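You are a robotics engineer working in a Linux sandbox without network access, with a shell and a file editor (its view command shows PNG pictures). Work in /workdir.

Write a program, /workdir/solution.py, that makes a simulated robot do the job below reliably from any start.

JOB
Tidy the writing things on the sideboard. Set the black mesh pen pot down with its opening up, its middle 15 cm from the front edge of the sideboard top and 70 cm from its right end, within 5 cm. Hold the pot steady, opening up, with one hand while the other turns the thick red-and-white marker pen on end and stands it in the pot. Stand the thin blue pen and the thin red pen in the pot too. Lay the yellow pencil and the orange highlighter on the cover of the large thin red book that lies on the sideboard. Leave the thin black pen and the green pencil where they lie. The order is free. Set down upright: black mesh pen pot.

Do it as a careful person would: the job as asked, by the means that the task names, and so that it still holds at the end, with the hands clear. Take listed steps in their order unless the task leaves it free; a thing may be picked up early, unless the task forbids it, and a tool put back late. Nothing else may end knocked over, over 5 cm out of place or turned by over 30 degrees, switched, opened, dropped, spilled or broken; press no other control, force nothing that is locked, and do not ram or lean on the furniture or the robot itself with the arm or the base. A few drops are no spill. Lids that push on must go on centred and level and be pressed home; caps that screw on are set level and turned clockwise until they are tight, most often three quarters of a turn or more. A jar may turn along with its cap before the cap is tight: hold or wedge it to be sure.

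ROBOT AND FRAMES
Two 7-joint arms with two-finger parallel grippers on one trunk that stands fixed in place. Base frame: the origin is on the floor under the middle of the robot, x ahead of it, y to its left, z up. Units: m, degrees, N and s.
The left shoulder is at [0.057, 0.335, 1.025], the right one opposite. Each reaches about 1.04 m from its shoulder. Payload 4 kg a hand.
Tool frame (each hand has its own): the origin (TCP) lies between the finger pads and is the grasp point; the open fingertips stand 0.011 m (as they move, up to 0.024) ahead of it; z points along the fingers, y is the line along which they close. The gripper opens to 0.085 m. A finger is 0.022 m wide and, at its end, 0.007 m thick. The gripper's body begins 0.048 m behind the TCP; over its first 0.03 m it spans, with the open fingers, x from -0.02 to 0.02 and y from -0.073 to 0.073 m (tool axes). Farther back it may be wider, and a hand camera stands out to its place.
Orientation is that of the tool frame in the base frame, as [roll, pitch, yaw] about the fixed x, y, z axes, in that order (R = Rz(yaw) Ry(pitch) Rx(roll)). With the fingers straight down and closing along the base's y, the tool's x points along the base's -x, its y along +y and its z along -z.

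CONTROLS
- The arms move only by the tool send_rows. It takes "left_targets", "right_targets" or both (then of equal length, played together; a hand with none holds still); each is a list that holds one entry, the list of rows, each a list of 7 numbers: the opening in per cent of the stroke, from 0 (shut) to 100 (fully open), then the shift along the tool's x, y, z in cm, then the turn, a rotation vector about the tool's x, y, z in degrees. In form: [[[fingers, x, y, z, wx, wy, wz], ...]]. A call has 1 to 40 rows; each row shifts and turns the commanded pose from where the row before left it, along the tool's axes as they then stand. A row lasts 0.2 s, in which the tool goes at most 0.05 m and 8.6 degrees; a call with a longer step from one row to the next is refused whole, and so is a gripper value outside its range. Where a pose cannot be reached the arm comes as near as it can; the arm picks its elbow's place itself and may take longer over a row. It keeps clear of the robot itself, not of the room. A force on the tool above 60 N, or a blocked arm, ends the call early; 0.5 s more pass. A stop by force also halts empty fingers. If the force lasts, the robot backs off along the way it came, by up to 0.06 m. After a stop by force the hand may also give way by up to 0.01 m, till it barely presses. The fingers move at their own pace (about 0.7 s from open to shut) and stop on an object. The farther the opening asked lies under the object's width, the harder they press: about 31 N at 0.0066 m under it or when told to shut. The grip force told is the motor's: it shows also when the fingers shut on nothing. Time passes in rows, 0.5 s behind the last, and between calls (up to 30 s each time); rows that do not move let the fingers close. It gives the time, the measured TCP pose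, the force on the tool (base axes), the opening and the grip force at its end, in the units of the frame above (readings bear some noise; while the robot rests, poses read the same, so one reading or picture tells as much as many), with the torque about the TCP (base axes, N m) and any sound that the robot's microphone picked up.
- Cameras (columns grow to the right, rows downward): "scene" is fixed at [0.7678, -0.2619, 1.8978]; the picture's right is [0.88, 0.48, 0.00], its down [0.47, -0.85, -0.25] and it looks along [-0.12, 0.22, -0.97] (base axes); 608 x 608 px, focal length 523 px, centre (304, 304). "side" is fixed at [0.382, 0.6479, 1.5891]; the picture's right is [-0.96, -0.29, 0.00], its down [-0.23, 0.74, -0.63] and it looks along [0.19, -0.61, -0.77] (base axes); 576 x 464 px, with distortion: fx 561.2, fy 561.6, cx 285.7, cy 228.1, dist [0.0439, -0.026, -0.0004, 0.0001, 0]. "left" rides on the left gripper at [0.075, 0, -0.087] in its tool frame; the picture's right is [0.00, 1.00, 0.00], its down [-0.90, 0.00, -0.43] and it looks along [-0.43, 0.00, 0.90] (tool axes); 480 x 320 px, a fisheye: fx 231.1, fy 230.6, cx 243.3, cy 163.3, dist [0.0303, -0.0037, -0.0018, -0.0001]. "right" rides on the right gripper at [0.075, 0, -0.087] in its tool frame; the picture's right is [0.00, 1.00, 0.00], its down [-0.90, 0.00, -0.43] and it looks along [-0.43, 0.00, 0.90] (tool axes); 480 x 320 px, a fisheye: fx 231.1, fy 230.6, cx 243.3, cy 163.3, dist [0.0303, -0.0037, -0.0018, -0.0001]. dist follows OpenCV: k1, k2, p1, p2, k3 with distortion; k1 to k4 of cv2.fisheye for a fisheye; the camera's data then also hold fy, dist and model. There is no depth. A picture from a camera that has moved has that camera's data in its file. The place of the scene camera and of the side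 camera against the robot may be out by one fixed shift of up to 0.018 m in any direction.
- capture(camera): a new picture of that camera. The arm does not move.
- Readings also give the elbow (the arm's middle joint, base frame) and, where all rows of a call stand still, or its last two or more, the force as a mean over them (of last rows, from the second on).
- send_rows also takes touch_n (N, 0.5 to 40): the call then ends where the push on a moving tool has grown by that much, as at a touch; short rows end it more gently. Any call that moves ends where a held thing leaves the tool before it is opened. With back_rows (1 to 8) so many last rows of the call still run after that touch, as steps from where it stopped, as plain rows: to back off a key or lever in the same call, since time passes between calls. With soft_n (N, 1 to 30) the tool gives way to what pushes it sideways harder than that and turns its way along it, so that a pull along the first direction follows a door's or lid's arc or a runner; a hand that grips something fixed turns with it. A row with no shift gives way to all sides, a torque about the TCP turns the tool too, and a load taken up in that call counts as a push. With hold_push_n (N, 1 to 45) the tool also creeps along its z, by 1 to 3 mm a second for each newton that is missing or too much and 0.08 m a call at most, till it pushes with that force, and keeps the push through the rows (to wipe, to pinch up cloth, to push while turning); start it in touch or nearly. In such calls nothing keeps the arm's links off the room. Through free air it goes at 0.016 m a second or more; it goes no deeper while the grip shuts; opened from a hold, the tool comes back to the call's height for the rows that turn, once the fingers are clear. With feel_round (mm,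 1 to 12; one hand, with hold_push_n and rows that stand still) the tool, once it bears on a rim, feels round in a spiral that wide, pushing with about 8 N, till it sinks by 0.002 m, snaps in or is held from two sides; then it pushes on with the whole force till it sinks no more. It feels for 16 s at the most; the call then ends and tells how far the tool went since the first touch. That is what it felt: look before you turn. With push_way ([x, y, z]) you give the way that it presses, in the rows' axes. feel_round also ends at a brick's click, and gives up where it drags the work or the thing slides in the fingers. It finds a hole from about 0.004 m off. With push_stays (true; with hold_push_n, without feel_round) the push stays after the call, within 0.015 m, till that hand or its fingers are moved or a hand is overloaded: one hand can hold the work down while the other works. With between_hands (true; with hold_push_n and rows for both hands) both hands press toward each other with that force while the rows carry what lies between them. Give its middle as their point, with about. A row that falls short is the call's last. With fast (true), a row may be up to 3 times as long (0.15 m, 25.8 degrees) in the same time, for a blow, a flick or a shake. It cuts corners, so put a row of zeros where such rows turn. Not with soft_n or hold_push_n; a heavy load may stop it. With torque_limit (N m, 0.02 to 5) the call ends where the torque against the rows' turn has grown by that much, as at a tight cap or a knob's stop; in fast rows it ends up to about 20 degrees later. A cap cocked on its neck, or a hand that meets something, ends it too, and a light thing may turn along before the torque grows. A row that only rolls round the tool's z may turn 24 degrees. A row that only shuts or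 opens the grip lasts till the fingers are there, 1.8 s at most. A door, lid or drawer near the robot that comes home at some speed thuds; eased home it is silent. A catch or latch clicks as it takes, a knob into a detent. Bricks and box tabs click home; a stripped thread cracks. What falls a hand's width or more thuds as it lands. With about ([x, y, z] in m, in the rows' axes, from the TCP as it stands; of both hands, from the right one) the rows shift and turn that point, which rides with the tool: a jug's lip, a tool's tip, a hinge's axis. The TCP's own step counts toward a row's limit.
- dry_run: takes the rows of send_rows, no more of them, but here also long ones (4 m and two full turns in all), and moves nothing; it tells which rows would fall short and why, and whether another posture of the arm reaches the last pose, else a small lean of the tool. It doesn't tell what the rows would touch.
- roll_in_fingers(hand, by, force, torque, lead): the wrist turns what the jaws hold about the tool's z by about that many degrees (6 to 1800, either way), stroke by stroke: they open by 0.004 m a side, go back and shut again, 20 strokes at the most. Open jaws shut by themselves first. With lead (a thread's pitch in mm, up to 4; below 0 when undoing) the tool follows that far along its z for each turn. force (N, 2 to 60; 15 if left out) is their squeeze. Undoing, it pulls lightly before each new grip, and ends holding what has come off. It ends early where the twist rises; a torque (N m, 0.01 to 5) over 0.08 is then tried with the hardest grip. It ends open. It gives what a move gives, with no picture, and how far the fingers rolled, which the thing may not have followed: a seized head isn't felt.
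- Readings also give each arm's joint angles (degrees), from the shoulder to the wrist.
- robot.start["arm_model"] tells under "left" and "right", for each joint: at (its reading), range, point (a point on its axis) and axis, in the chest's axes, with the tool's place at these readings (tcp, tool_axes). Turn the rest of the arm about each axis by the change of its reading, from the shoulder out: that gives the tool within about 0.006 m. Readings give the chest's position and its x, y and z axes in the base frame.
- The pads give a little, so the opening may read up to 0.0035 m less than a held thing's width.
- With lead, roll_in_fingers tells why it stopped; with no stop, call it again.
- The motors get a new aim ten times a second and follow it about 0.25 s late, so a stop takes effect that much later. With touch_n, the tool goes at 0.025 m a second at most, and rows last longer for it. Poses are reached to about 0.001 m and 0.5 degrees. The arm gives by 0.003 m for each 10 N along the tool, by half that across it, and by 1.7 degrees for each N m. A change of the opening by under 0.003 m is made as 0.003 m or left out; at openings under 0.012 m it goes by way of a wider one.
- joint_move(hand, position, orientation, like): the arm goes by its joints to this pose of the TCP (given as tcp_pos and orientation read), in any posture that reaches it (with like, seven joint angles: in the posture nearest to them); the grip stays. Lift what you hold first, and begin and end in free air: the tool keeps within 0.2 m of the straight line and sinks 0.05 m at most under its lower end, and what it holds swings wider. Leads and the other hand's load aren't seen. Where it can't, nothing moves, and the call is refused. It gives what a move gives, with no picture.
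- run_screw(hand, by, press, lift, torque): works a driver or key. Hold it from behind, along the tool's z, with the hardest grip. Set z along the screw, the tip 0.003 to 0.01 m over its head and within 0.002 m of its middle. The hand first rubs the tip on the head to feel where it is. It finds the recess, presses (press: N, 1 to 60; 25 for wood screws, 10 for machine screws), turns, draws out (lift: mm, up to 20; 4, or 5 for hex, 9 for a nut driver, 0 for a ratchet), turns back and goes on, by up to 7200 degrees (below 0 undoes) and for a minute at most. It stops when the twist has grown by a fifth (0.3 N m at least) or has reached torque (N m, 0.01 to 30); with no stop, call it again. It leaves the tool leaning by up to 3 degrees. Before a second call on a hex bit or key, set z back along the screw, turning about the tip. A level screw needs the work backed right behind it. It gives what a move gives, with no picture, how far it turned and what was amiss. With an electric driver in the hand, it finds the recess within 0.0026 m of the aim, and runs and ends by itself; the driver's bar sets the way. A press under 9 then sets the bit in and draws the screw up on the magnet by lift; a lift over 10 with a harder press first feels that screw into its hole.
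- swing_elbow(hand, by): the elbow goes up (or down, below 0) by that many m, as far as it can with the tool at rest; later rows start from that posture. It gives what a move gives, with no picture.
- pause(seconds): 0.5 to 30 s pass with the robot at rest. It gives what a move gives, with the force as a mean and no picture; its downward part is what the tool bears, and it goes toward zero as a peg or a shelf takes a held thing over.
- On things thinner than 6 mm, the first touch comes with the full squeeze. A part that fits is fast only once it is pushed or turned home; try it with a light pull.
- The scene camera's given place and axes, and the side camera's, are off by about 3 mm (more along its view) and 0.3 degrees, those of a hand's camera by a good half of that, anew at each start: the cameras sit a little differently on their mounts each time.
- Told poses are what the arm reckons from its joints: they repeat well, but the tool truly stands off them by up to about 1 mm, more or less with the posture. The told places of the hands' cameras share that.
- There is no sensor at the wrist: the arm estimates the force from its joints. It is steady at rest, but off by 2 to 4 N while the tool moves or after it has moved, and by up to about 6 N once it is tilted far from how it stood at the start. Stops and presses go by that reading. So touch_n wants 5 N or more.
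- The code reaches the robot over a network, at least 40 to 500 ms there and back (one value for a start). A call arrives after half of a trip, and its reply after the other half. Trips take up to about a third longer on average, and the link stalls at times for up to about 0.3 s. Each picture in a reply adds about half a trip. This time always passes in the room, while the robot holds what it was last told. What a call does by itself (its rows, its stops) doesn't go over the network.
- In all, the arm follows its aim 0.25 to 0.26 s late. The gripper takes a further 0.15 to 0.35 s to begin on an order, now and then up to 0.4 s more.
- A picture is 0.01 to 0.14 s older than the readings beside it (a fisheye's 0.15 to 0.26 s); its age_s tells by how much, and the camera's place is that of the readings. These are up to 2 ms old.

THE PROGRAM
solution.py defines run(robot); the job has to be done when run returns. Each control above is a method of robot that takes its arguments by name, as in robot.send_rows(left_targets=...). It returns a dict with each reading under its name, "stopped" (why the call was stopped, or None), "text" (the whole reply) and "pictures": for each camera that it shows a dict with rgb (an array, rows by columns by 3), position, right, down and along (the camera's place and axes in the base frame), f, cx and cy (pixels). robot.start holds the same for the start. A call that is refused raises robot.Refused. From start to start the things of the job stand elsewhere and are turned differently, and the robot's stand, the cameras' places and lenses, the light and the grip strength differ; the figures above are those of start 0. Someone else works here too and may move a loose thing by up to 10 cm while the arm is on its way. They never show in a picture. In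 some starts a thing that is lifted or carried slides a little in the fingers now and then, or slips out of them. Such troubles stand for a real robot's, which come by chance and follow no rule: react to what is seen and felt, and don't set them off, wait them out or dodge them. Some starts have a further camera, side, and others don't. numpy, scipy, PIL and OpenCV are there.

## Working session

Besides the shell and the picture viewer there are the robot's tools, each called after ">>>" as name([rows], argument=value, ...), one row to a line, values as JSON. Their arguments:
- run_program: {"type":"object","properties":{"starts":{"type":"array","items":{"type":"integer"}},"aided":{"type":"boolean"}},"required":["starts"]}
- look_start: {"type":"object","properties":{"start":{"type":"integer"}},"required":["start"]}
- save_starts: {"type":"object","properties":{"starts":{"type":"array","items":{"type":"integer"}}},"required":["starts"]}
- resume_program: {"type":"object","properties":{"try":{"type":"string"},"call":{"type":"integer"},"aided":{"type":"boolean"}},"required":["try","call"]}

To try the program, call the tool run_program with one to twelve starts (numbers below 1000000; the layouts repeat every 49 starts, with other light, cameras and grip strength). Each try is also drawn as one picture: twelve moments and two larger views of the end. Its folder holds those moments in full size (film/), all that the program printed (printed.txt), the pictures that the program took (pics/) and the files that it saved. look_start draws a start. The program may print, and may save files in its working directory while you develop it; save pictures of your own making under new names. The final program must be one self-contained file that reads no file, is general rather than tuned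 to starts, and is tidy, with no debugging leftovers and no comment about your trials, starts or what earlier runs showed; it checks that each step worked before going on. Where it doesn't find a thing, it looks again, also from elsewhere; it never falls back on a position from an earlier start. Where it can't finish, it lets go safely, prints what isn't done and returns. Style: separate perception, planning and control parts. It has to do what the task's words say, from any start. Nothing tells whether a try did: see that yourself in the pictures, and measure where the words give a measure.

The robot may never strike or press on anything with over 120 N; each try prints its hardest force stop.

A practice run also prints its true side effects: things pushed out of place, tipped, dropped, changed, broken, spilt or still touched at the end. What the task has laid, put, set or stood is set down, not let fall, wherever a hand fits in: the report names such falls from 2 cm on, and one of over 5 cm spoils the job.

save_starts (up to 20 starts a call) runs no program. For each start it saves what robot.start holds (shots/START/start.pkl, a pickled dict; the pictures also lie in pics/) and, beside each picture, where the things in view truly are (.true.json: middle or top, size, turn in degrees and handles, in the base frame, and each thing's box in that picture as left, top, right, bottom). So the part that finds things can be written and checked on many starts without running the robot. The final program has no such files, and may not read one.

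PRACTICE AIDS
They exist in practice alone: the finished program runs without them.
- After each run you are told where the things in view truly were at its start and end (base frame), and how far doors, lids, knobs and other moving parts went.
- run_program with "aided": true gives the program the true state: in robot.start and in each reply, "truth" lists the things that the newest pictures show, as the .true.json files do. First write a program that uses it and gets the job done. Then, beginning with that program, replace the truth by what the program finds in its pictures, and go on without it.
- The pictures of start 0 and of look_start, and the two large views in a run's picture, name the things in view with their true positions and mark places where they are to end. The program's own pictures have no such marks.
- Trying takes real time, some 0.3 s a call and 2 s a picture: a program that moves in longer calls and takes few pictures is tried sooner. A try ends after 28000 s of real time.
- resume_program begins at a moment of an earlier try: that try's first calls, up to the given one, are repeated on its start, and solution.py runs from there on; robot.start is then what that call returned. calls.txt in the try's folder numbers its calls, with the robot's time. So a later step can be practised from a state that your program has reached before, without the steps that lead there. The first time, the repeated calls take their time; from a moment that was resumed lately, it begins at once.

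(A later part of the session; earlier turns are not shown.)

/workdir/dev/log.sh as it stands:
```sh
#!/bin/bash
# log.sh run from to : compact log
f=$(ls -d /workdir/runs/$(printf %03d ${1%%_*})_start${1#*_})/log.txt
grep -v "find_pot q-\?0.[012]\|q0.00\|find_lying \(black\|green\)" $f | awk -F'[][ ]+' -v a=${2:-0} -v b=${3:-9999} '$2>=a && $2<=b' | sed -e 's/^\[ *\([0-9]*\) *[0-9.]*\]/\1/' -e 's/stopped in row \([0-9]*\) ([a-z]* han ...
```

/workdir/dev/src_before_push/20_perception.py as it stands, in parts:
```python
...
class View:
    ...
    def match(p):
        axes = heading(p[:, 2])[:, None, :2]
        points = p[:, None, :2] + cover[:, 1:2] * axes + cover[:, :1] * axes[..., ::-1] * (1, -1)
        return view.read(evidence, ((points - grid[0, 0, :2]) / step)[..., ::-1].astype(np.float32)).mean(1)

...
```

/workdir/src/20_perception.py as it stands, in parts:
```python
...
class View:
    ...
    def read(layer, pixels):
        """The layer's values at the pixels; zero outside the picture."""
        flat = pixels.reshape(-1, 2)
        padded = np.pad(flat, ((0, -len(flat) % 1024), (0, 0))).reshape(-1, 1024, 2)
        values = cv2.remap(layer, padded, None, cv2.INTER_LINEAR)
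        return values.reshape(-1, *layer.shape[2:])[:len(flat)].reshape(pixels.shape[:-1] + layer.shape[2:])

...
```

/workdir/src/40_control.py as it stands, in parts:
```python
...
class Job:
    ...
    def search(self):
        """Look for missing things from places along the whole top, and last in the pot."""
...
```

>>> run_program(starts=[213,227,228,229,230,231,232,233,234,235,236,237], aided=true)

```text
start 213: the program ran to its end; ended at 348 s after 181 calls; force stops 0; side effects: none; picture: runs/019_start213/film.png
truly, at the start (base frame, m): pen pot middle [0.72, 0.238, 0.849], turned -90.0 degrees; sideboard top top [0.688, 0.12, 0.8], turned -90.0 degrees; marker pen middle [0.611, 0.005, 0.809], turned 168.0 degrees; pen middle [0.57, 0.408, 0.805], turned 0.0 degrees; pen middle [0.6, 0.338, 0.805], turned 0.0 degrees; pencil middle [0.484, -0.077, 0.804], turned -91.0 degrees; paperback middle [0.68, -0.3, 0.817], turned -63.0 degrees; highlighter middle [0.764, 0.064, 0.808], turned 7.0 degrees
truly, at the end (base frame, m): pen pot middle [0.631, 0.121, 0.849], turned -90.0 degrees; sideboard top top [0.688, 0.12, 0.8], turned -90.0 degrees; marker pen middle [0.633, 0.136, 0.87], turned 107.0 degrees; pen middle [0.638, 0.114, 0.864], turned 17.0 degrees; pen middle [0.624, 0.112, 0.863], turned -76.0 degrees; pencil middle [0.649, -0.296, 0.826], turned -90.0 degrees; paperback middle [0.68, -0.3, 0.817], turned -66.0 degrees; highlighter middle [0.707, -0.256, 0.83], turned -55.0 degrees
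truly, parts that move: top sideboard drawer slides from 0 (shut) to 308 (open) mm: 0 at the start, 0 to 0 on the way, 0 at the end; middle sideboard drawer slides from 0 (shut) to 308 (open) mm: 0 at the start, 0 to 0 on the way, 0 at the end
Setback: the marker has left the fingers
The writing things are tidied.
cpu 66 calls 181 goal [0.631 0.12 ] depth 0.418 len 1.395

start 227: the program ran to its end; ended at 383 s after 170 calls; force stops 0; side effects: none; picture: runs/019_start227/film.png
truly, at the start (base frame, m): pen pot middle [0.67, 0.13, 0.849], turned -90.0 degrees; sideboard top top [0.638, 0.02, 0.8], turned -90.0 degrees; marker pen middle [0.53, -0.09, 0.809], turned 0.0 degrees; pen middle [0.515, 0.262, 0.805], turned 3.0 degrees; pen middle [0.55, 0.23, 0.805], turned 0.0 degrees; pencil middle [0.637, -0.172, 0.804], turned -148.0 degrees; paperback middle [0.63, -0.4, 0.817], turned -63.0 degrees; highlighter middle [0.754, 0.044, 0.808], turned -76.0 degrees
truly, at the end (base frame, m): pen pot middle [0.58, 0.019, 0.849], turned -105.0 degrees; sideboard top top [0.638, 0.02, 0.8], turned -90.0 degrees; marker pen middle [0.592, 0.028, 0.869], turned 47.0 degrees; pen middle [0.581, 0.01, 0.864], turned -32.0 degrees; pen middle [0.58, -0.002, 0.869], turned -31.0 degrees; pencil middle [0.631, -0.375, 0.826], turned -134.0 degrees; paperback middle [0.63, -0.4, 0.817], turned -67.0 degrees; highlighter middle [0.66, -0.417, 0.83], turned -120.0 degrees; paperback middle [0.63, -0.4, 0.806], turned 173.0 degrees
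The writing things are tidied.
cpu 61 calls 170 goal [0.58 0.02] depth 0.416 len 1.395

start 228: the program ran to its end; ended at 350 s after 177 calls; force stops 0; side effects: none; picture: runs/019_start228/film.png
truly, at the start (base frame, m): pen pot middle [0.665, 0.152, 0.849], turned 11.0 degrees; sideboard top top [0.638, 0.02, 0.8], turned -90.0 degrees; marker pen middle [0.53, -0.09, 0.809], turned 0.0 degrees; pen middle [0.504, 0.275, 0.805], turned -9.0 degrees; pen middle [0.55, 0.23, 0.805], turned 0.0 degrees; pencil middle [0.498, -0.204, 0.804], turned 9.0 degrees; paperback middle [0.63, -0.4, 0.817], turned -63.0 degrees; highlighter middle [0.7, -0.169, 0.808], turned 129.0 degrees
truly, at the end (base frame, m): pen pot middle [0.579, 0.024, 0.849], turned -5.0 degrees; sideboard top top [0.638, 0.02, 0.8], turned -90.0 degrees; marker pen middle [0.591, 0.031, 0.869], turned 50.0 degrees; pen middle [0.578, 0.012, 0.864], turned -36.0 degrees; pen middle [0.564, 0.019, 0.864], turned -100.0 degrees; pencil middle [0.622, -0.374, 0.826], turned -38.0 degrees; paperback middle [0.63, -0.4, 0.817], turned -61.0 degrees; highlighter middle [0.617, -0.42, 0.83], turned 129.0 degrees; paperback middle [0.63, -0.4, 0.806], turned 23.0 degrees
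The writing things are tidied.
cpu 68 calls 177 goal [0.579 0.024] depth 0.420 len 1.391

start 229: the program ran to its end; ended at 362 s after 179 calls; force stops 0; side effects: none; picture: runs/019_start229/film.png
truly, at the start (base frame, m): pen pot middle [0.673, 0.257, 0.849], turned -99.0 degrees; sideboard top top [0.638, 0.12, 0.8], turned -90.0 degrees; marker pen middle [0.53, 0.01, 0.809], turned 0.0 degrees; pen middle [0.52, 0.4, 0.805], turned 0.0 degrees; pen middle [0.533, 0.308, 0.805], turned -124.0 degrees; pencil middle [0.525, -0.07, 0.804], turned 170.0 degrees; paperback middle [0.63, -0.3, 0.817], turned -63.0 degrees; highlighter middle [0.702, 0.05, 0.808], turned -179.0 degrees; paperback middle [0.63, -0.3, 0.806], turned 76.0 degrees
truly, at the end (base frame, m): pen pot middle [0.58, 0.115, 0.849], turned -129.0 degrees; sideboard top top [0.638, 0.12, 0.8], turned -90.0 degrees; marker pen middle [0.581, 0.131, 0.869], turned -111.0 degrees; pen middle [0.595, 0.124, 0.869], turned 71.0 degrees; pen middle [0.555, 0.124, 0.875], turned -20.0 degrees; pencil middle [0.629, -0.285, 0.826], turned 141.0 degrees; paperback middle [0.63, -0.3, 0.817], turned -65.0 degrees; highlighter middle [0.637, -0.241, 0.83], turned 150.0 degrees; paperback middle [0.63, -0.3, 0.806], turned -107.0 degrees
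truly, parts that move: top sideboard drawer slides from 0 (shut) to 308 (open) mm: 0 at the start, 0 to 0 on the way, 0 at the end
The writing things are tidied.
cpu 70 calls 179 goal [0.579 0.118] depth 0.417 len 1.392

start 230: the program ran to its end; ended at 355 s after 174 calls; force stops 0; side effects: none; picture: runs/019_start230/film.png
truly, at the start (base frame, m): pen pot middle [0.658, 0.18, 0.849], turned -90.0 degrees; sideboard top top [0.638, 0.07, 0.8], turned -90.0 degrees; marker pen middle [0.518, -0.04, 0.809], turned 0.0 degrees; pen middle [0.508, 0.35, 0.805], turned 0.0 degrees; pen middle [0.534, 0.297, 0.805], turned -7.0 degrees; pencil middle [0.517, -0.128, 0.804], turned -179.0 degrees; paperback middle [0.63, -0.35, 0.817], turned -63.0 degrees; highlighter middle [0.651, 0.002, 0.808], turned -177.0 degrees
truly, at the end (base frame, m): pen pot middle [0.577, 0.075, 0.849], turned -105.0 degrees; sideboard top top [0.638, 0.07, 0.8], turned -90.0 degrees; marker pen middle [0.59, 0.087, 0.87], turned -124.0 degrees; pen middle [0.582, 0.071, 0.864], turned 2.0 degrees; pen middle [0.577, 0.044, 0.875], turned -84.0 degrees; pencil middle [0.635, -0.331, 0.826], turned 136.0 degrees; paperback middle [0.63, -0.35, 0.817], turned -63.0 degrees; highlighter middle [0.634, -0.406, 0.83], turned -179.0 degrees; paperback middle [0.63, -0.35, 0.806], turned 92.0 degrees
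truly, parts that move: top sideboard drawer slides from 0 (shut) to 308 (open) mm: 0 at the start, 0 to 0 on the way, 0 at the end; middle sideboard drawer slides from 0 (shut) to 308 (open) mm: 0 at the start, 0 to 0 on the way, 0 at the end
The writing things are tidied.
cpu 65 calls 174 goal [0.577 0.074] depth 0.419 len 1.394

start 231: the program ran to its end; ended at 414 s after 195 calls; force stops 0; side effects: none; picture: runs/019_start231/film.png
truly, at the start (base frame, m): pen pot middle [0.739, 0.18, 0.849], turned -90.0 degrees; sideboard top top [0.688, 0.07, 0.8], turned -90.0 degrees; marker pen middle [0.599, -0.04, 0.809], turned 0.0 degrees; pen middle [0.589, 0.35, 0.805], turned 0.0 degrees; pen middle [0.607, 0.249, 0.805], turned 92.0 degrees; pencil middle [0.668, -0.155, 0.804], turned -5.0 degrees; paperback middle [0.68, -0.35, 0.817], turned -63.0 degrees; highlighter middle [0.758, 0.003, 0.808], turned -133.0 degrees; paperback middle [0.68, -0.35, 0.806], turned 76.0 degrees
truly, at the end (base frame, m): pen pot middle [0.63, 0.067, 0.849], turned -105.0 degrees; sideboard top top [0.688, 0.07, 0.8], turned -90.0 degrees; marker pen middle [0.638, 0.076, 0.868], turned -133.0 degrees; pen middle [0.626, 0.052, 0.864], turned -41.0 degrees; pen middle [0.616, 0.092, 0.875], turned 122.0 degrees; pencil middle [0.673, -0.306, 0.826], turned -35.0 degrees; paperback middle [0.68, -0.35, 0.817], turned -59.0 degrees; highlighter middle [0.654, -0.394, 0.83], turned -104.0 degrees; paperback middle [0.68, -0.35, 0.806], turned 34.0 degrees
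truly, parts that move: top sideboard drawer slides from 0 (shut) to 308 (open) mm: 0 at the start, 0 to 0 on the way, 0 at the end
Setback: stopped in row 4 (right hand): the held thing left the tool; the commanded pose is now the measured one
The writing things are tidied.
cpu 74 calls 195 goal [0.628 0.07 ] depth 0.420 len 1.397

start 232: the program ran to its end; ended at 412 s after 199 calls; force stops 0; side effects: none; picture: runs/019_start232/film.png
truly, at the start (base frame, m): pen pot middle [0.752, 0.18, 0.849], turned -90.0 degrees; sideboard top top [0.738, 0.07, 0.8], turned -90.0 degrees; marker pen middle [0.627, -0.039, 0.809], turned 4.0 degrees; pen middle [0.602, 0.35, 0.805], turned 0.0 degrees; pen middle [0.645, 0.269, 0.805], turned -22.0 degrees; pencil middle [0.632, -0.12, 0.804], turned 0.0 degrees; paperback middle [0.73, -0.35, 0.817], turned -63.0 degrees; highlighter middle [0.886, 0.132, 0.808], turned -52.0 degrees
truly, at the end (base frame, m): pen pot middle [0.679, 0.067, 0.849], turned -91.0 degrees; sideboard top top [0.738, 0.07, 0.8], turned -90.0 degrees; marker pen middle [0.689, 0.073, 0.868], turned -132.0 degrees; pen middle [0.675, 0.054, 0.863], turned -48.0 degrees; pen middle [0.663, 0.063, 0.865], turned -104.0 degrees; pencil middle [0.722, -0.314, 0.826], turned 45.0 degrees; paperback middle [0.73, -0.35, 0.817], turned -66.0 degrees; highlighter middle [0.761, -0.389, 0.83], turned -66.0 degrees
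truly, parts that move: top sideboard drawer slides from 0 (shut) to 308 (open) mm: 0 at the start, 0 to 0 on the way, 0 at the end
Setback: the left hand fell short
The writing things are tidied.
cpu 76 calls 199 goal [0.678 0.068] depth 0.421 len 1.398

start 233: the program ran to its end; ended at 374 s after 185 calls; force stops 0; side effects: none; picture: runs/019_start233/film.png
truly, at the start (base frame, m): pen pot middle [0.712, 0.115, 0.849], turned 124.0 degrees; sideboard top top [0.688, 0.02, 0.8], turned -90.0 degrees; marker pen middle [0.58, -0.102, 0.809], turned 0.0 degrees; pen middle [0.57, 0.288, 0.805], turned 0.0 degrees; pen middle [0.6, 0.218, 0.805], turned 0.0 degrees; pencil middle [0.622, -0.154, 0.804], turned -8.0 degrees; paperback middle [0.68, -0.4, 0.817], turned -63.0 degrees; highlighter middle [0.726, -0.022, 0.808], turned -93.0 degrees
truly, at the end (base frame, m): pen pot middle [0.631, 0.021, 0.849], turned 107.0 degrees; sideboard top top [0.688, 0.02, 0.8], turned -90.0 degrees; marker pen middle [0.638, 0.029, 0.867], turned -130.0 degrees; pen middle [0.621, 0.008, 0.864], turned -61.0 degrees; pen middle [0.61, 0.042, 0.875], turned 172.0 degrees; pencil middle [0.673, -0.377, 0.826], turned -38.0 degrees; paperback middle [0.68, -0.4, 0.817], turned -60.0 degrees; highlighter middle [0.652, -0.426, 0.83], turned -62.0 degrees
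truly, parts that move: top sideboard drawer slides from 0 (shut) to 308 (open) mm: 0 at the start, 0 to 0 on the way, 0 at the end
Setback: the red pen is not seen in the pot
The writing things are tidied.
cpu 72 calls 185 goal [0.629 0.021] depth 0.419 len 1.391

start 234: the program ran to its end; ended at 397 s after 171 calls; force stops 0; side effects: none; picture: runs/019_start234/film.png
truly, at the start (base frame, m): pen pot middle [0.72, 0.23, 0.849], turned -90.0 degrees; sideboard top top [0.688, 0.12, 0.8], turned -90.0 degrees; marker pen middle [0.58, 0.01, 0.809], turned 0.0 degrees; pen middle [0.57, 0.4, 0.805], turned 0.0 degrees; pen middle [0.599, 0.296, 0.805], turned 42.0 degrees; pencil middle [0.488, 0.033, 0.804], turned -85.0 degrees; paperback middle [0.68, -0.3, 0.817], turned -63.0 degrees; highlighter middle [0.538, -0.088, 0.808], turned 2.0 degrees
truly, at the end (base frame, m): pen pot middle [0.63, 0.115, 0.849], turned -91.0 degrees; sideboard top top [0.688, 0.12, 0.8], turned -90.0 degrees; marker pen middle [0.639, 0.131, 0.87], turned -119.0 degrees; pen middle [0.634, 0.109, 0.863], turned -23.0 degrees; pen middle [0.638, 0.096, 0.869], turned -17.0 degrees; pencil middle [0.65, -0.296, 0.826], turned -85.0 degrees; paperback middle [0.68, -0.3, 0.817], turned -64.0 degrees; highlighter middle [0.694, -0.276, 0.83], turned -73.0 degrees
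truly, parts that move: top sideboard drawer slides from 0 (shut) to 308 (open) mm: 0 at the start, 0 to 0 on the way, 0 at the end
The writing things are tidied.
cpu 60 calls 171 goal [0.629 0.119] depth 0.419 len 1.400

start 235: the program ran to its end; ended at 326 s after 171 calls; force stops 0; side effects: none; picture: runs/019_start235/film.png
truly, at the start (base frame, m): pen pot middle [0.705, 0.13, 0.849], turned -90.0 degrees; sideboard top top [0.688, 0.02, 0.8], turned -90.0 degrees; marker pen middle [0.6, -0.088, 0.809], turned 170.0 degrees; pen middle [0.555, 0.3, 0.805], turned 0.0 degrees; pen middle [0.585, 0.23, 0.805], turned 0.0 degrees; pencil middle [0.499, -0.095, 0.804], turned 83.0 degrees; paperback middle [0.68, -0.4, 0.817], turned -63.0 degrees; highlighter middle [0.751, -0.003, 0.808], turned 42.0 degrees; paperback middle [0.68, -0.4, 0.806], turned 76.0 degrees
truly, at the end (base frame, m): pen pot middle [0.628, 0.023, 0.849], turned -119.0 degrees; sideboard top top [0.688, 0.02, 0.8], turned -90.0 degrees; marker pen middle [0.634, 0.033, 0.868], turned 47.0 degrees; pen middle [0.613, 0.013, 0.865], turned -78.0 degrees; pen middle [0.644, 0.007, 0.875], turned 155.0 degrees; pencil middle [0.649, -0.415, 0.826], turned 83.0 degrees; paperback middle [0.68, -0.4, 0.817], turned -66.0 degrees; highlighter middle [0.707, -0.366, 0.83], turned 57.0 degrees
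truly, parts that move: top sideboard drawer slides from 0 (shut) to 308 (open) mm: 0 at the start, 0 to 0 on the way, 0 at the end; middle sideboard drawer slides from 0 (shut) to 308 (open) mm: 0 at the start, 0 to 0 on the way, 0 at the end
The writing things are tidied.
cpu 61 calls 171 goal [0.627 0.024] depth 0.422 len 1.392

start 236: the program ran to its end; ended at 424 s after 174 calls; force stops 0; side effects: none; picture: runs/019_start236/film.png
truly, at the start (base frame, m): pen pot middle [0.682, 0.212, 0.849], turned -1.0 degrees; sideboard top top [0.638, 0.07, 0.8], turned -90.0 degrees; marker pen middle [0.53, -0.04, 0.809], turned 0.0 degrees; pen middle [0.53, 0.414, 0.805], turned 56.0 degrees; pen middle [0.55, 0.28, 0.805], turned 0.0 degrees; pencil middle [0.523, -0.104, 0.804], turned -155.0 degrees; paperback middle [0.63, -0.35, 0.817], turned -63.0 degrees; highlighter middle [0.666, -0.063, 0.808], turned 97.0 degrees; paperback middle [0.63, -0.35, 0.806], turned 76.0 degrees
truly, at the end (base frame, m): pen pot middle [0.578, 0.064, 0.849], turned -30.0 degrees; sideboard top top [0.638, 0.07, 0.8], turned -90.0 degrees; marker pen middle [0.585, 0.08, 0.87], turned -126.0 degrees; pen middle [0.582, 0.06, 0.863], turned 169.0 degrees; pen middle [0.589, 0.048, 0.869], turned -10.0 degrees; pencil middle [0.631, -0.33, 0.826], turned -125.0 degrees; paperback middle [0.63, -0.35, 0.817], turned -61.0 degrees; highlighter middle [0.597, -0.304, 0.83], turned 67.0 degrees; paperback middle [0.63, -0.35, 0.806], turned -47.0 degrees
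truly, parts that move: top sideboard drawer slides from 0 (shut) to 308 (open) mm: 0 at the start, 0 to 0 on the way, 0 at the end; left sideboard door turns from 0 (shut) to 108 (open) degrees: 0 at the start, 0 to 0 on the way, 0 at the end
The writing things are tidied.
cpu 66 calls 174 goal [0.576 0.067] depth 0.420 len 1.396

start 237: the program ran to its end; ended at 428 s after 174 calls; force stops 0; side effects: none; picture: runs/019_start237/film.png
truly, at the start (base frame, m): pen pot middle [0.701, 0.272, 0.849], turned 10.0 degrees; sideboard top top [0.688, 0.12, 0.8], turned -90.0 degrees; marker pen middle [0.58, 0.022, 0.809], turned 0.0 degrees; pen middle [0.571, 0.491, 0.805], turned -171.0 degrees; pen middle [0.613, 0.311, 0.805], turned 104.0 degrees; pencil middle [0.548, -0.074, 0.804], turned 171.0 degrees; paperback middle [0.68, -0.3, 0.817], turned -63.0 degrees; highlighter middle [0.768, 0.079, 0.808], turned 151.0 degrees
truly, at the end (base frame, m): pen pot middle [0.63, 0.117, 0.849], turned 10.0 degrees; sideboard top top [0.688, 0.12, 0.8], turned -90.0 degrees; marker pen middle [0.632, 0.134, 0.869], turned -120.0 degrees; pen middle [0.655, 0.108, 0.873], turned 179.0 degrees; pen middle [0.623, 0.089, 0.874], turned -81.0 degrees; pencil middle [0.683, -0.283, 0.826], turned 141.0 degrees; paperback middle [0.68, -0.3, 0.817], turned -56.0 degrees; highlighter middle [0.663, -0.32, 0.83], turned 150.0 degrees
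truly, parts that move: top sideboard drawer slides from 0 (shut) to 308 (open) mm: 0 at the start, 0 to 0 on the way, 0 at the end
The writing things are tidied.
cpu 65 calls 174 goal [0.626 0.121] depth 0.419 len 1.398
```

```bash
cd /workdir && export OMP_NUM_THREADS=1; cut -c1-150 dev/fake_a.txt; for s in 213 231 232 233; do echo "== $s"; bash dev/log.sh 19_$s | grep -n "SETBACK" | head -5; done
```

```text
 0  28s sp7 j2 -7 wall16 rs1 yel:r0.0 m45 hig:r2.8 m49 pot:l-60 mar:r0.0 blu:l0.0 red:l0.0
 1  26s sp13 j2 -8 wall10 rs1 yel:r0.0 m44 hig:r0.2 m36 pot:l-75 mar:r0.0 blu:l0.0 red:l0.0
 2  27s sp8 j2 -7 wall15 rs0 yel:r0.0 m35 hig:r1.3 m49 pot:l-60 mar:r0.0 blu:l0.0 red:l0.3
 3  27s sp9 j2 -7 wall6 rs1 yel:r0.0 m45 hig:r2.0 m50 pot:l-60 mar:r0.0 blu:l0.0 red:l0.0
 4  37s sp11 j2 -6 wall13 rs2 yel:r0.0 m34 pot:l-60 mar:r0.0 hig:l0.7 ASIDE hig:r0.2 m49 blu:l0.3 red:l0.3
 5  30s sp7 j2 -7 wall16 rs1 yel:r0.0 m45 hig:r0.2 m37 pot:l-60 mar:r0.0 blu:l0.0 red:l0.3
 6  27s sp7 j2 -7 wall16 rs0 yel:r0.0 m43 hig:r0.2 m42 pot:l-60 mar:r0.0 blu:l0.0 red:l0.3
 7  38s sp10 j2 -6 wall16 rs1 yel:r0.0 m46 pot:l-60 mar:r0.0 hig:l3.3 ASIDE hig:r0.2 m37 blu:l0.3 red:l0.0
 8  31s sp8 j2 -7 wall15 rs3 yel:r0.0 m32 hig:r0.2 m32 pot:l-60 mar:r0.0 blu:l0.0 red:l0.3
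 9  28s sp14 j2 -8 wall18 rs3 yel:r0.0 m37 hig:r0.2 m42 pot:l-60 mar:r0.0 blu:l0.3 red:l0.0
10  24s sp7 j2 -6 wall17 rs1 yel:r0.0 m35 hig:r3.3 m36 pot:l-60 mar:r0.0 blu:l0.0 red:l0.5
11  29s sp9 j2 -13 wall5 rs3 yel:r0.0 m43 hig:r3.1 m45 pot:l-60 mar:r0.0 blu:l0.0 red:l0.0
12  34s sp3 j2 -9 wall21 rs1 yel:r0.0 m40 hig:r0.2 m33 pot:l-75 mar:r0.0 blu:l0.0 red:l0.0
13  35s sp8 j2 -8 wall15 rs1 yel:r0.0 m47 hig:r1.1 m37 pot:l-60 mar:r0.0 blu:l0.0 red:l0.0
14  36s sp7 j2 -11 wall12 rs3 yel:r0.0 m34 hig:r1.3 m34 pot:l-60 mar:r0.0 blu:l0.0 red:l0.0
15  33s sp8 j2 -7 wall15 rs1 yel:r0.0 m39 hig:r1.1 m48 pot:l-60 mar:r0.0 blu:l0.0 red:l0.3
16  34s sp7 j2 -7 wall16 rs2 yel:r3.3 m44 hig:r0.2 m37 pot:l-60 mar:r0.0 blu:l0.0 red:l0.0
== 213
172:92 < SETBACK insert the marker has left the fingers
173:92 < SETBACK stand the marker has left the fingers
174:92 < SETBACK stand_marker the marker has left the fingers
== 231
109:48 < SETBACK lay stopped in row 4 (right hand): the held thing left the tool; the commanded pose is now the measured one
110:48 < SETBACK lay_on_book stopped in row 4 (right hand): the held thing left the tool; the commanded pose is now the measured one
== 232
184:99 < SETBACK grasp the left hand fell short
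185:99 < SETBACK pick the left hand fell short
186:99 < SETBACK shift_aside the left hand fell short
== 233
288:161 < SETBACK stand the red pen is not seen in the pot
289:161 < SETBACK stand_pen the red pen is not seen in the pot
```

View /workdir/runs/019_start233/film.png

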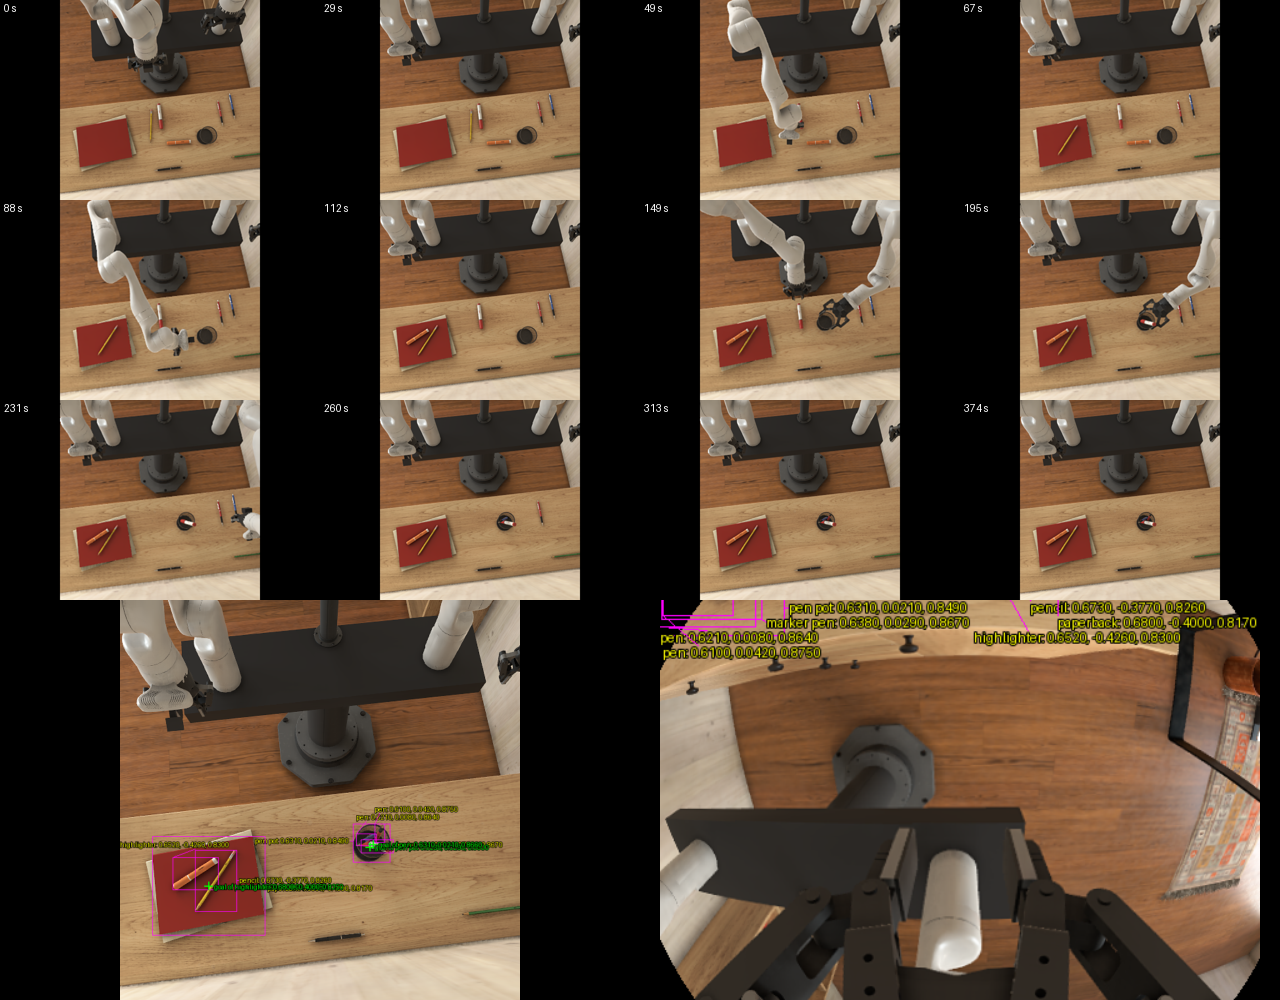

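```bash
cd /workdir && bash dev/log.sh 19_213 74 112 | grep -v "L blue\|L red\|L high\|L yell"; echo; bash dev/log.sh 19_232 90 112 | grep -v "L blue\|L red\|L marker\|L yell\|find_pot"; echo;  bash dev/log.sh 19_233 150 185 | grep -v "L blue\|L high\|L marker\|L yell\|find_pot"
```

```text
75 r 3 [0.532 0.02 0.906] w 0.0329 F [0.6, 0.6, -0.7] q [ 29 41 -28 82 40 58 98] 
76 r 3 9 [0.546 0.017 0.859] w 0.0329 F [1.0, -0.4, -0.9] q [ 28 45 -26 83 43 53 96] 
77 capture right
77 find_pot q0.30 [0.627 0.123 0.8 ] err[-4 2 0] Tyaw-90 Ttilt0
77 L marker q0.84 seen1.0 [0.611 0.003 0.808] b168 d0 err[ 0 -2 -1] Tyaw168 Ttilt0
77 > grasp right cost 0.0 open 0.033 held [-0.047 0. 0.033] [ 0.951 0. -0.309] roll 0
78 r 2 9 [0.554 0.015 0.837] w 0.0329 F [0.4, -1.0, -1.2] q [ 28 48 -25 83 44 51 96] 
79 r 7 5 [0.557 0.015 0.826] w 0.0329 F [1.0, -2.7, 0.3] q [ 28 48 -24 83 45 50 95] TOUCH7
79 feel short 0.2
80 r 1 [0.557 0.015 0.826] w 0.0329 F [0.6, -2.3, -0.4] q [ 28 48 -24 83 45 50 95] 
81 r 1 [0.557 0.014 0.827] w 0.0204 F [1.3, -2.8, 1.3] q [ 28 48 -24 83 45 50 95] 
82 r 5 [0.544 0.018 0.865] w 0.0204 F [0.9, -1.5, -2.2] q [ 28 45 -26 83 42 54 96] 
82 > stand right 
84 r 22 [0.617 0.089 1.046] w 0.0204 F [0.2, -2.7, -1.3] q [ 20 38 -21 63 0 53 26] 
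85 capture right
85 find_pot q0.40 [0.63 0.123 0.8 ] err[-1 2 0] Tyaw-90 Ttilt0
85 find_held q0.95 moved 3 marker [0.606 0.07 0.993] b61 d49 err[-1 2 0] Tyaw62 Ttilt48 prior err[-2 0 1] Tyaw62 Ttilt48
87 r 7 [0.647 0.139 1.044] w 0.02 F [-0.3, -4.2, -0.4] q [ 3 44 -45 85 -9 8 45] 
88 capture right
88 find_held q0.94 moved 0 marker [0.651 0.145 0.987] b60 d78 err[1 2 0] Tyaw63 Ttilt77 prior err[1 2 0] Tyaw63 Ttilt77
90 r 3 [0.647 0.141 1.046] w 0.02 F [0.3, -4.2, 0.4] q [ 3 44 -45 85 -9 8 45] 
90 > insert right 0.015 
91 r 10 9 [0.638 0.124 0.96 ] w 0.0 F [0.0, -2.4, -1.1] q [ -2 53 -50 93 -4 -4 49] stopped in row 10 (right hand): the held thing left the tool; the commanded pose is now
92 r 8 [0.647 0.14 1.046] w 0.0 F [0.6, -2.5, -0.2] q [ 2 44 -46 84 -8 9 44] 
92 < SETBACK insert the marker has left the fingers
92 < SETBACK stand the marker has left the fingers
92 < SETBACK stand_marker the marker has left the fingers
92 > put_down right 
93 r 19 [ 0.337 -0.349 1.101] w 0.0 F [0.6, -1.0, -1.2] q [ 2 -5 6 101 0 84 3] 
94 r 1 [ 0.338 -0.349 1.1 ] w 0.04 F [0.6, -0.9, -1.8] q [ 2 -5 6 101 0 84 3] 
94 > release_pot 
95 l 1 [0.628 0.124 0.871] w 0.0851 F [-0.4, 1.1, 2.6] q [ -24 57 -25 110 -102 46 169] 
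96 l 11 [0.584 0.202 0.919] w 0.0851 F [1.0, 0.1, 1.1] q [-34 48 -23 116 -89 52 161] 
97 capture left
97 find_pot q1.02 [0.631 0.12 0.8 ] err[ 0 -1 0] Tyaw-90 Ttilt0
98 l 21 [0.339 0.351 1.1 ] w 0.0851 F [0.7, 0.6, 1.5] q [-42 -5 -34 100 -2 83 9] 
99 l joint_move [0.34 0.35 1.101] w 0.0851 F [-0.6, 0.0, 1.2] q [-11 -4 -6 101 0 84 5] 
100 l 1 [0.34 0.35 1.1 ] w 0.0403 F [0.4, -1.0, -0.4] q [-11 -4 -6 100 0 84 5] 
101 capture scene
101 find_pot q0.61 [0.632 0.123 0.8 ] err[1 2 0] Tyaw-90 Ttilt0
101 L marker q0.24 seen1.0 [ 0.568 -0.233 0.821] b-82 d0 err[ -64 -369 -49] Tyaw108 Ttilt96
101 > inspect -0.35960000000000003 
102 r 11 [ 0.601 -0.36 1.001] w 0.04 F [0.5, -1.7, -1.6] q [ 0 18 6 99 -6 38 9] 
103 capture right
103 find_pot q0.33 [0.631 0.113 0.8 ] err[ 0 -8 0] Tyaw-90 Ttilt0
103 L marker q0.36 seen0.7 [ 0.574 -0.255 0.828] b-79 d6 err[ -58 -391 -42] Tyaw108 Ttilt96
104 r 10 [ 0.339 -0.35 1.099] w 0.04 F [1.0, -0.4, -0.5] q [ 1 -5 6 101 0 83 4] 
104 > inspect -0.10783333333333334 
105 r 13 [ 0.6 -0.108 0.998] w 0.04 F [0.1, -1.4, -0.5] q [ 28 25 -1 88 17 46 -38] 
106 capture right
106 find_pot q0.89 [0.63 0.123 0.8 ] err[-1 2 0] Tyaw-90 Ttilt0
106 L marker q0.49 seen0.7 [ 0.815 -0.581 0.808] b-4 d0 err[ 183 -717 -62] Tyaw108 Ttilt96
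107 r 13 [ 0.339 -0.349 1.1 ] w 0.04 F [0.8, -0.5, 0.4] q [ 3 -5 6 101 1 84 3] 
107 > inspect 0.14393333333333336 
108 l 12 [0.601 0.144 1. ] w 0.0403 F [-0.1, -1.3, 0.0] q [ 17 24 -10 91 21 44 -38] 
109 capture left
109 find_pot q0.66 [0.632 0.121 0.8 ] err[1 0 0] Tyaw-90 Ttilt0
109 L marker q0.32 seen0.7 [ 0.576 -0.254 0.829] b-84 d7 err[ -56 -390 -41] Tyaw108 Ttilt96
110 l 12 [0.339 0.349 1.1 ] w 0.0403 F [0.8, 0.0, 1.3] q [ -8 -5 -3 101 0 83 4] 
110 > inspect 0.3957000000000001 
111 l 11 [0.6 0.395 0.998] w 0.0403 F [-0.4, -0.3, 0.3] q [-11 19 -2 98 -5 39 13] 
112 capture left
112 find_pot q1.01 [0.632 0.123 0.8 ] err[1 2 0] Tyaw-90 Ttilt0
112 L marker q0.33 seen0.3 [0.49 0.603 0.808] b-73 d0 err[-142 467 -62] Tyaw108 Ttilt96

90 capture left
90 L highlighter q0.88 seen1.0 [0.885 0.133 0.808] b-51 d0 err[-1 1 0] Tyaw-52 Ttilt0
92 l 3 [0.845 0.182 0.892] w 0.0332 F [-0.4, -1.4, 0.0] q [ -6 63 -21 44 -11 51 56] 
93 l 3 9 [0.865 0.158 0.854] w 0.0332 F [0.3, -0.2, -0.1] q [ -3 68 -20 39 -10 50 55] 
94 capture left
94 L highlighter q0.82 seen1.0 [0.885 0.131 0.808] b-49 d0 err[-1 -1 0] Tyaw-52 Ttilt0
94 > grasp left cost 1.0 open 0.033 held [ 0. -0. 0.02] [ 0.809 -0. 0.588] roll 0
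95 l 2 9 [0.873 0.147 0.834] w 0.0332 F [0.2, -0.4, 1.4] q [ -2 72 -20 35 -10 51 55] 
96 l 7 5 [0.881 0.141 0.825] w 0.0336 F [-2.4, 1.4, 4.7] q [ -1 74 -20 30 -10 52 55] 
96 feel short -1.9
97 l 1 [0.881 0.141 0.825] w 0.0336 F [-2.3, 1.2, 4.8] q [ -1 74 -20 30 -10 52 55] 
98 l 1 [0.882 0.14 0.826] w 0.0156 F [0.2, 0.4, 5.1] q [ 0 74 -20 30 -10 52 54] 
99 l 6 [0.857 0.164 0.859] w 0.0156 F [-0.3, 0.5, -0.2] q [ -4 67 -21 41 -10 50 55] 
99 < SETBACK grasp the left hand fell short
99 < SETBACK pick the left hand fell short
99 < SETBACK shift_aside the left hand fell short
99 > put_down left 
99 > lay left 
101 l 30 [ 0.631 -0.102 0.845] w 0.0156 F [-0.8, -1.9, -0.6] q [ 24 49 -15 85 -5 12 25] 
102 capture left
102 find_held q0.91 moved 2 highlighter [ 0.638 -0.11 0.828] b-51 d0 err[ 1 -1 1] Tyaw-51 Ttilt2 prior err[ 2 -2 1] Tyaw-51 Ttilt2
104 l 3 [ 0.631 -0.103 0.845] w 0.0156 F [-1.4, -1.1, -1.1] q [ 24 49 -14 84 -5 14 25] 
105 l 11 5 [ 0.631 -0.104 0.826] w 0.0156 F [-0.1, -1.4, 0.9] q [ 24 51 -15 85 -5 11 25] TOUCH10
105 feel short 0.2
106 l 1 [ 0.631 -0.104 0.826] w 0.0304 F [-0.3, -1.2, 0.4] q [ 24 51 -15 85 -5 11 25] 
107 l 8 [ 0.6 -0.065 0.894] w 0.0304 F [0.7, 0.3, 0.2] q [ 20 40 -17 93 -5 14 26] 
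108 capture left
108 L highlighter q0.89 seen1.0 [ 0.637 -0.111 0.808] b-50 d0 err[ 0 0 -1] Tyaw-51 Ttilt0
109 l 21 [0.339 0.351 1.1 ] w 0.0304 F [0.3, -0.8, -0.5] q [ 7 -5 10 101 1 83 3] 
110 l 1 [0.34 0.35 1.1 ] w 0.0404 F [0.0, -0.3, 0.1] q [ 7 -5 10 101 1 83 3] 
111 capture scene
111 L highlighter q0.82 seen1.0 [ 0.639 -0.112 0.808] b-51 d0 err[ 2 -1 -1] Tyaw-51 Ttilt0
111 > lay_on_book highlighter 4.2 
112 > pick right highlighter 

150 capture left
150 find_held q0.96 moved 2 red pen [0.563 0.107 0.988] b-48 d61 err[0 0 0] Tyaw-48 Ttilt60 prior err[0 1 0] Tyaw-48 Ttilt60
150 find_standing q0.48 marker [0.64 0.029 0.868] b-123 d-66 err[2 0 1] Tyaw-130 Ttilt63
150 find_standing q0.44 blue pen [0.623 0.003 0.869] b-59 d62 err[ 2 -5 5] Tyaw-61 Ttilt63
152 l 8 [0.604 0.053 1.042] w 0.0092 F [-1.1, -2.6, -0.4] q [-26 50 -67 129 -5 -53 48] 
153 capture left
153 find_held q0.95 moved 0 red pen [0.62 0.042 0.993] b-132 d90 err[0 0 1] Tyaw-55 Ttilt89 prior err[0 0 1] Tyaw-55 Ttilt89
155 l 3 [0.604 0.055 1.042] w 0.0092 F [0.3, -3.1, -0.2] q [-26 50 -67 129 -5 -53 48] 
155 > insert left 0.015 
156 l 10 9 [0.605 0.054 0.951] w 0.0092 F [-0.8, -2.8, -1.8] q [-21 66 -58 131 6 -65 52] 
157 l 16 5 [0.605 0.054 0.925] w 0.0092 F [-1.1, -3.0, 1.2] q [-20 70 -56 130 10 -67 52] TOUCH11
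157 feel short -0.2
158 capture left
158 find_held q0.86 moved 0 red pen [0.621 0.042 0.877] b112 d90 err[0 0 2] Tyaw-23 Ttilt89 prior err[0 0 2] Tyaw-23 Ttilt89
159 l 1 [0.605 0.054 0.925] w 0.024 F [-1.1, -2.9, 0.8] q [-20 70 -56 130 10 -68 52] 
160 l 14 [0.556 0.088 1.042] w 0.024 F [0.8, -1.6, -2.2] q [-10 14 -35 116 -38 6 52] 
161 capture left
161 find_standing q0.58 marker [0.639 0.025 0.866] b-127 d-62 err[ 1 -4 -1] Tyaw-130 Ttilt63
161 find_standing q0.66 blue pen [0.621 0.006 0.866] b-59 d58 err[ 0 -2 2] Tyaw-61 Ttilt63
161 find_standing q0.13 red pen [0.622 0.049 0.876] b61 d81 err[12 7 1] Tyaw172 Ttilt96
161 < SETBACK stand the red pen is not seen in the pot
161 < SETBACK stand_pen the red pen is not seen in the pot
162 l 13 [0.34 0.35 1.102] w 0.024 F [-0.5, -3.9, -0.3] q [ -1 -4 3 100 0 84 4] 
163 l 1 [0.341 0.35 1.101] w 0.0399 F [-0.5, -3.8, 0.2] q [ -1 -4 3 100 0 84 4] 
164 capture scene
164 find_lying red pen q0.19 
164 > inspect -0.4585 
165 r 11 [ 0.599 -0.46 1. ] w 0.0405 F [1.9, -1.0, -1.9] q [-22 21 -5 96 -8 40 22] 
166 capture right
166 find_book [ 0.682 -0.4 0.822] b94 err[2 0 5] Tyaw-60 Ttilt90
166 L red pen q0.34 seen0.3 [ 0.554 -0.544 0.819] b-158 d-11 err[ -67 -552 -45] Tyaw-61 Ttilt63
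167 r 11 [ 0.34 -0.349 1.101] w 0.0405 F [0.8, -0.9, -0.4] q [-12 -4 -7 101 0 84 5] 
167 > inspect -0.20806666666666668 
168 r 11 [ 0.599 -0.208 0.998] w 0.0405 F [1.7, -0.3, -0.1] q [ 8 21 -12 96 17 41 -28] 
169 capture right
169 L red pen q0.21 seen0.6 [ 0.566 -0.281 0.823] b154 d-14 err[ -55 -289 -41] Tyaw-61 Ttilt63
169 find_standing q0.76 marker [0.641 0.03 0.868] b-130 d-67 err[3 1 1] Tyaw-130 Ttilt63
169 find_standing q0.52 blue pen [0.623 0.008 0.866] b-69 d57 err[2 0 2] Tyaw-61 Ttilt63
170 r 11 [ 0.34 -0.348 1.1 ] w 0.0405 F [0.6, 0.0, 0.4] q [-12 -4 -7 101 0 84 4] 
170 > inspect 0.042366666666666664 
171 l 14 [0.599 0.042 0.999] w 0.0399 F [-0.5, -2.3, -0.6] q [ 34 30 -3 81 21 50 -46] 
172 capture left
172 L red pen q0.37 seen0.6 [ 0.656 -0.386 0.827] b-39 d0 err[-191 -294 22] Tyaw-90 Ttilt0
172 find_standing q0.65 marker [0.644 0.027 0.869] b-124 d-68 err[ 6 -2 2] Tyaw-130 Ttilt63
172 find_standing q0.69 blue pen [ 0.623 -0. 0.868] b-56 d62 err[ 2 -8 4] Tyaw-61 Ttilt63
173 l 14 [0.341 0.351 1.1 ] w 0.0399 F [-0.6, -1.6, -1.7] q [ 1 -4 6 101 0 83 5] 
173 > inspect 0.2928 
174 l 11 [0.599 0.294 0.999] w 0.0399 F [-1.5, -3.2, -2.6] q [ 7 18 3 99 2 38 -6] 
175 capture left
175 find_lying red pen q0.03 
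176 l 11 [0.339 0.349 1.099] w 0.0399 F [-0.4, -2.2, -2.2] q [ 1 -5 5 101 1 83 3] 
176 > inspect 0.018051631745317744 
177 l 15 [0.599 0.018 0.999] w 0.0399 F [-0.4, -1.1, -2.5] q [ 34 32 -5 78 22 53 -49] 
178 capture left
178 L red pen q0.33 seen0.6 [ 0.723 -0.431 0.827] b-25 d0 err[-124 -339 22] Tyaw-90 Ttilt0
178 find_standing q0.70 marker [0.644 0.028 0.869] b-126 d-68 err[ 6 -1 2] Tyaw-130 Ttilt63
178 find_standing q0.64 blue pen [0.622 0.003 0.867] b-59 d59 err[ 1 -5 3] Tyaw-61 Ttilt63
178 find_standing q0.60 red pen [0.61 0.04 0.877] b174 d84 err[ 0 -2 2] Tyaw172 Ttilt96
179 l 15 [0.341 0.351 1.101] w 0.0399 F [0.2, -1.9, -1.6] q [ 0 -5 4 101 0 83 4] 
179 > inspect 0.017801631745317743 
180 l 15 [0.599 0.017 0.999] w 0.0399 F [1.2, -0.5, -0.7] q [ 34 32 -6 78 23 53 -49] 
181 capture left
181 L red pen q0.37 seen0.6 [ 0.68 -0.412 0.827] b-40 d0 err[-167 -320 22] Tyaw-90 Ttilt0
181 find_standing q0.71 marker [0.644 0.028 0.869] b-125 d-69 err[ 6 -1 2] Tyaw-130 Ttilt63
181 find_standing q0.62 blue pen [0.622 0.002 0.867] b-59 d59 err[ 1 -6 3] Tyaw-61 Ttilt63
181 find_standing q0.62 red pen [0.61 0.04 0.877] b170 d84 err[ 0 -2 2] Tyaw172 Ttilt96
182 l 15 [0.339 0.351 1.1 ] w 0.0399 F [-0.4, -3.0, -2.1] q [ -1 -5 3 101 0 84 4] 
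182 > inspect -0.40001562499999965 
183 r 11 [ 0.6 -0.4 1. ] w 0.0405 F [1.7, -0.4, -0.1] q [-16 19 -8 98 -2 38 11] 
184 capture right
184 L red pen q0.38 seen1.0 [ 0.615 -0.346 0.827] b140 d0 err[-232 -254 22] Tyaw-90 Ttilt0
185 r 11 [ 0.34 -0.349 1.1 ] w 0.0405 F [3.0, -0.5, 0.2] q [-13 -4 -9 100 0 84 4] 
```

```bash
cd /workdir && cat > dev/phantom.py <<'E'
import glob,re,sys,numpy as np
from collections import defaultdict
F=defaultdict(list); T=defaultdict(list)
for d in sorted(glob.glob('/workdir/runs/0*_start*')):
    r=int(d.split('/')[-1][:3])
    if r<int(sys.argv[1]): continue
    try: L=open(d+'/log.txt').read().split('\n')
    except: continue
    cam=None
    for l in L:
        m=re.search(r'capture (\w+)',l)
        if m: cam=m.group(1)
        m=re.match(r'\[ *(\d+).*find_lying (marker|red pen|blue pen|yellow pencil|highlighter) q([\d.]+) seen([\d.]+) [a-z ]+\[([^\]]*)\].*err\[([^\]]*)\]',l)
        if not m: continue
        e=np.linalg.norm([float(x) for x in m.group(6).split()]); q,s=float(m.group(3)),float(m.group(4))
        if s<0.55: continue
        (F if e>30 else T)[m.group(2),cam=='scene'].append((round(q*s,2),q,s,d.split('/')[-1],m.group(1),m.group(5),int(e)))
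for k in sorted(F):
    print(k,len(F[k]),'true n',len(T[k]),'true pct',np.percentile([t[0] for t in T[k]],[0,1,5,50]))
    for x in sorted(F[k])[::-1][:5]: print('    ',x)
E
python dev/phantom.py 10
```

```text
('blue pen', False) 8 true n 338 true pct [0.22   0.2574 0.39   0.84  ]
     (0.27, 0.38, 0.7, '013_start172', '8', '0.55  0.352 0.805', 30)
     (0.27, 0.3, 0.9, '014_start182', '8', '0.621 0.342 0.805', 32)
     (0.24, 0.3, 0.8, '017_start216', '8', '0.536 0.354 0.805', 84)
     (0.23, 0.38, 0.6, '019_start228', '8', '0.482 0.239 0.805', 42)
     (0.21, 0.35, 0.6, '016_start204', '8', '0.593 0.342 0.805', 41)
('highlighter', False) 11 true n 810 true pct [0.22   0.2718 0.44   0.86  ]
     (0.7, 0.7, 1.0, '016_start202', '31', ' 0.713 -0.158  0.82 ', 44)
     (0.7, 0.7, 1.0, '012_start104', '31', ' 0.716 -0.158  0.82 ', 44)
     (0.67, 0.67, 1.0, '012_start104', '25', ' 0.722 -0.194  0.825', 81)
     (0.61, 0.61, 1.0, '016_start202', '25', ' 0.716 -0.177  0.822', 63)
     (0.33, 0.33, 1.0, '010_start1', '91', ' 0.629 -0.22   0.831', 95)
('marker', False) 98 true n 696 true pct [0.26   0.2895 0.3475 0.82  ]
     (0.37, 0.61, 0.6, '017_start215', '31', ' 0.595 -0.021  0.808', 41)
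     (0.36, 0.36, 1.0, '012_start104', '41', ' 0.729 -0.205  0.822', 247)
     (0.34, 0.49, 0.7, '019_start213', '106', ' 0.815 -0.581  0.808', 742)
     (0.32, 0.46, 0.7, '016_start204', '77', ' 0.565 -0.109  0.808', 37)
     (0.32, 0.4, 0.8, '016_start200', '233', ' 0.622 -0.306  0.829', 344)
('marker', True) 273 true n 430 true pct [0.69   0.7229 0.76   0.87  ]
     (0.3, 0.3, 1.0, '017_start211', '107', ' 0.662 -0.469  0.831', 546)
     (0.3, 0.3, 1.0, '016_start204', '160', ' 0.624 -0.486  0.829', 568)
     (0.3, 0.3, 1.0, '016_start204', '131', ' 0.624 -0.486  0.829', 568)
     (0.29, 0.42, 0.7, '013_start166', '168', ' 0.74  -0.577  0.808', 724)
     (0.29, 0.42, 0.7, '013_start166', '137', ' 0.74  -0.577  0.808', 724)
('red pen', False) 41 true n 577 true pct [0.21   0.2676 0.33   0.73  ]
     (0.41, 0.58, 0.7, '019_start227', '166', ' 0.633 -0.4    0.827', 360)
     (0.39, 0.56, 0.7, '017_start215', '193', ' 0.611 -0.303  0.827', 365)
     (0.39, 0.56, 0.7, '011_start71', '175', ' 0.709 -0.401  0.827', 364)
     (0.39, 0.43, 0.9, '015_start181', '127', '0.701 0.091 0.805', 147)
     (0.38, 0.38, 1.0, '019_start233', '184', ' 0.615 -0.346  0.827', 344)
('red pen', True) 18 true n 652 true pct [0.3    0.3151 0.54   0.75  ]
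     (0.32, 0.32, 1.0, '014_start188', '174', ' 0.638 -0.231  0.827', 325)
     (0.3, 0.3, 1.0, '019_start236', '168', ' 0.612 -0.318  0.827', 369)
     (0.29, 0.29, 1.0, '016_start206', '175', ' 0.822 -0.312  0.827', 398)
     (0.29, 0.29, 1.0, '014_start187', '186', ' 0.602 -0.343  0.827', 398)
     (0.26, 0.26, 1.0, '014_start193', '176', ' 0.704 -0.276  0.827', 378)
('yellow pencil', False) 4 true n 885 true pct [0.21 0.23 0.32 0.86]
     (0.94, 0.94, 1.0, '016_start191', '17', ' 0.734 -0.09   0.804', 61)
     (0.22, 0.37, 0.6, '014_start191', '41', ' 0.671 -0.403  0.826', 62)
     (0.22, 0.36, 0.6, '016_start191', '57', ' 0.672 -0.411  0.826', 67)
     (0.22, 0.36, 0.6, '015_start191', '41', ' 0.671 -0.409  0.826', 69)
```

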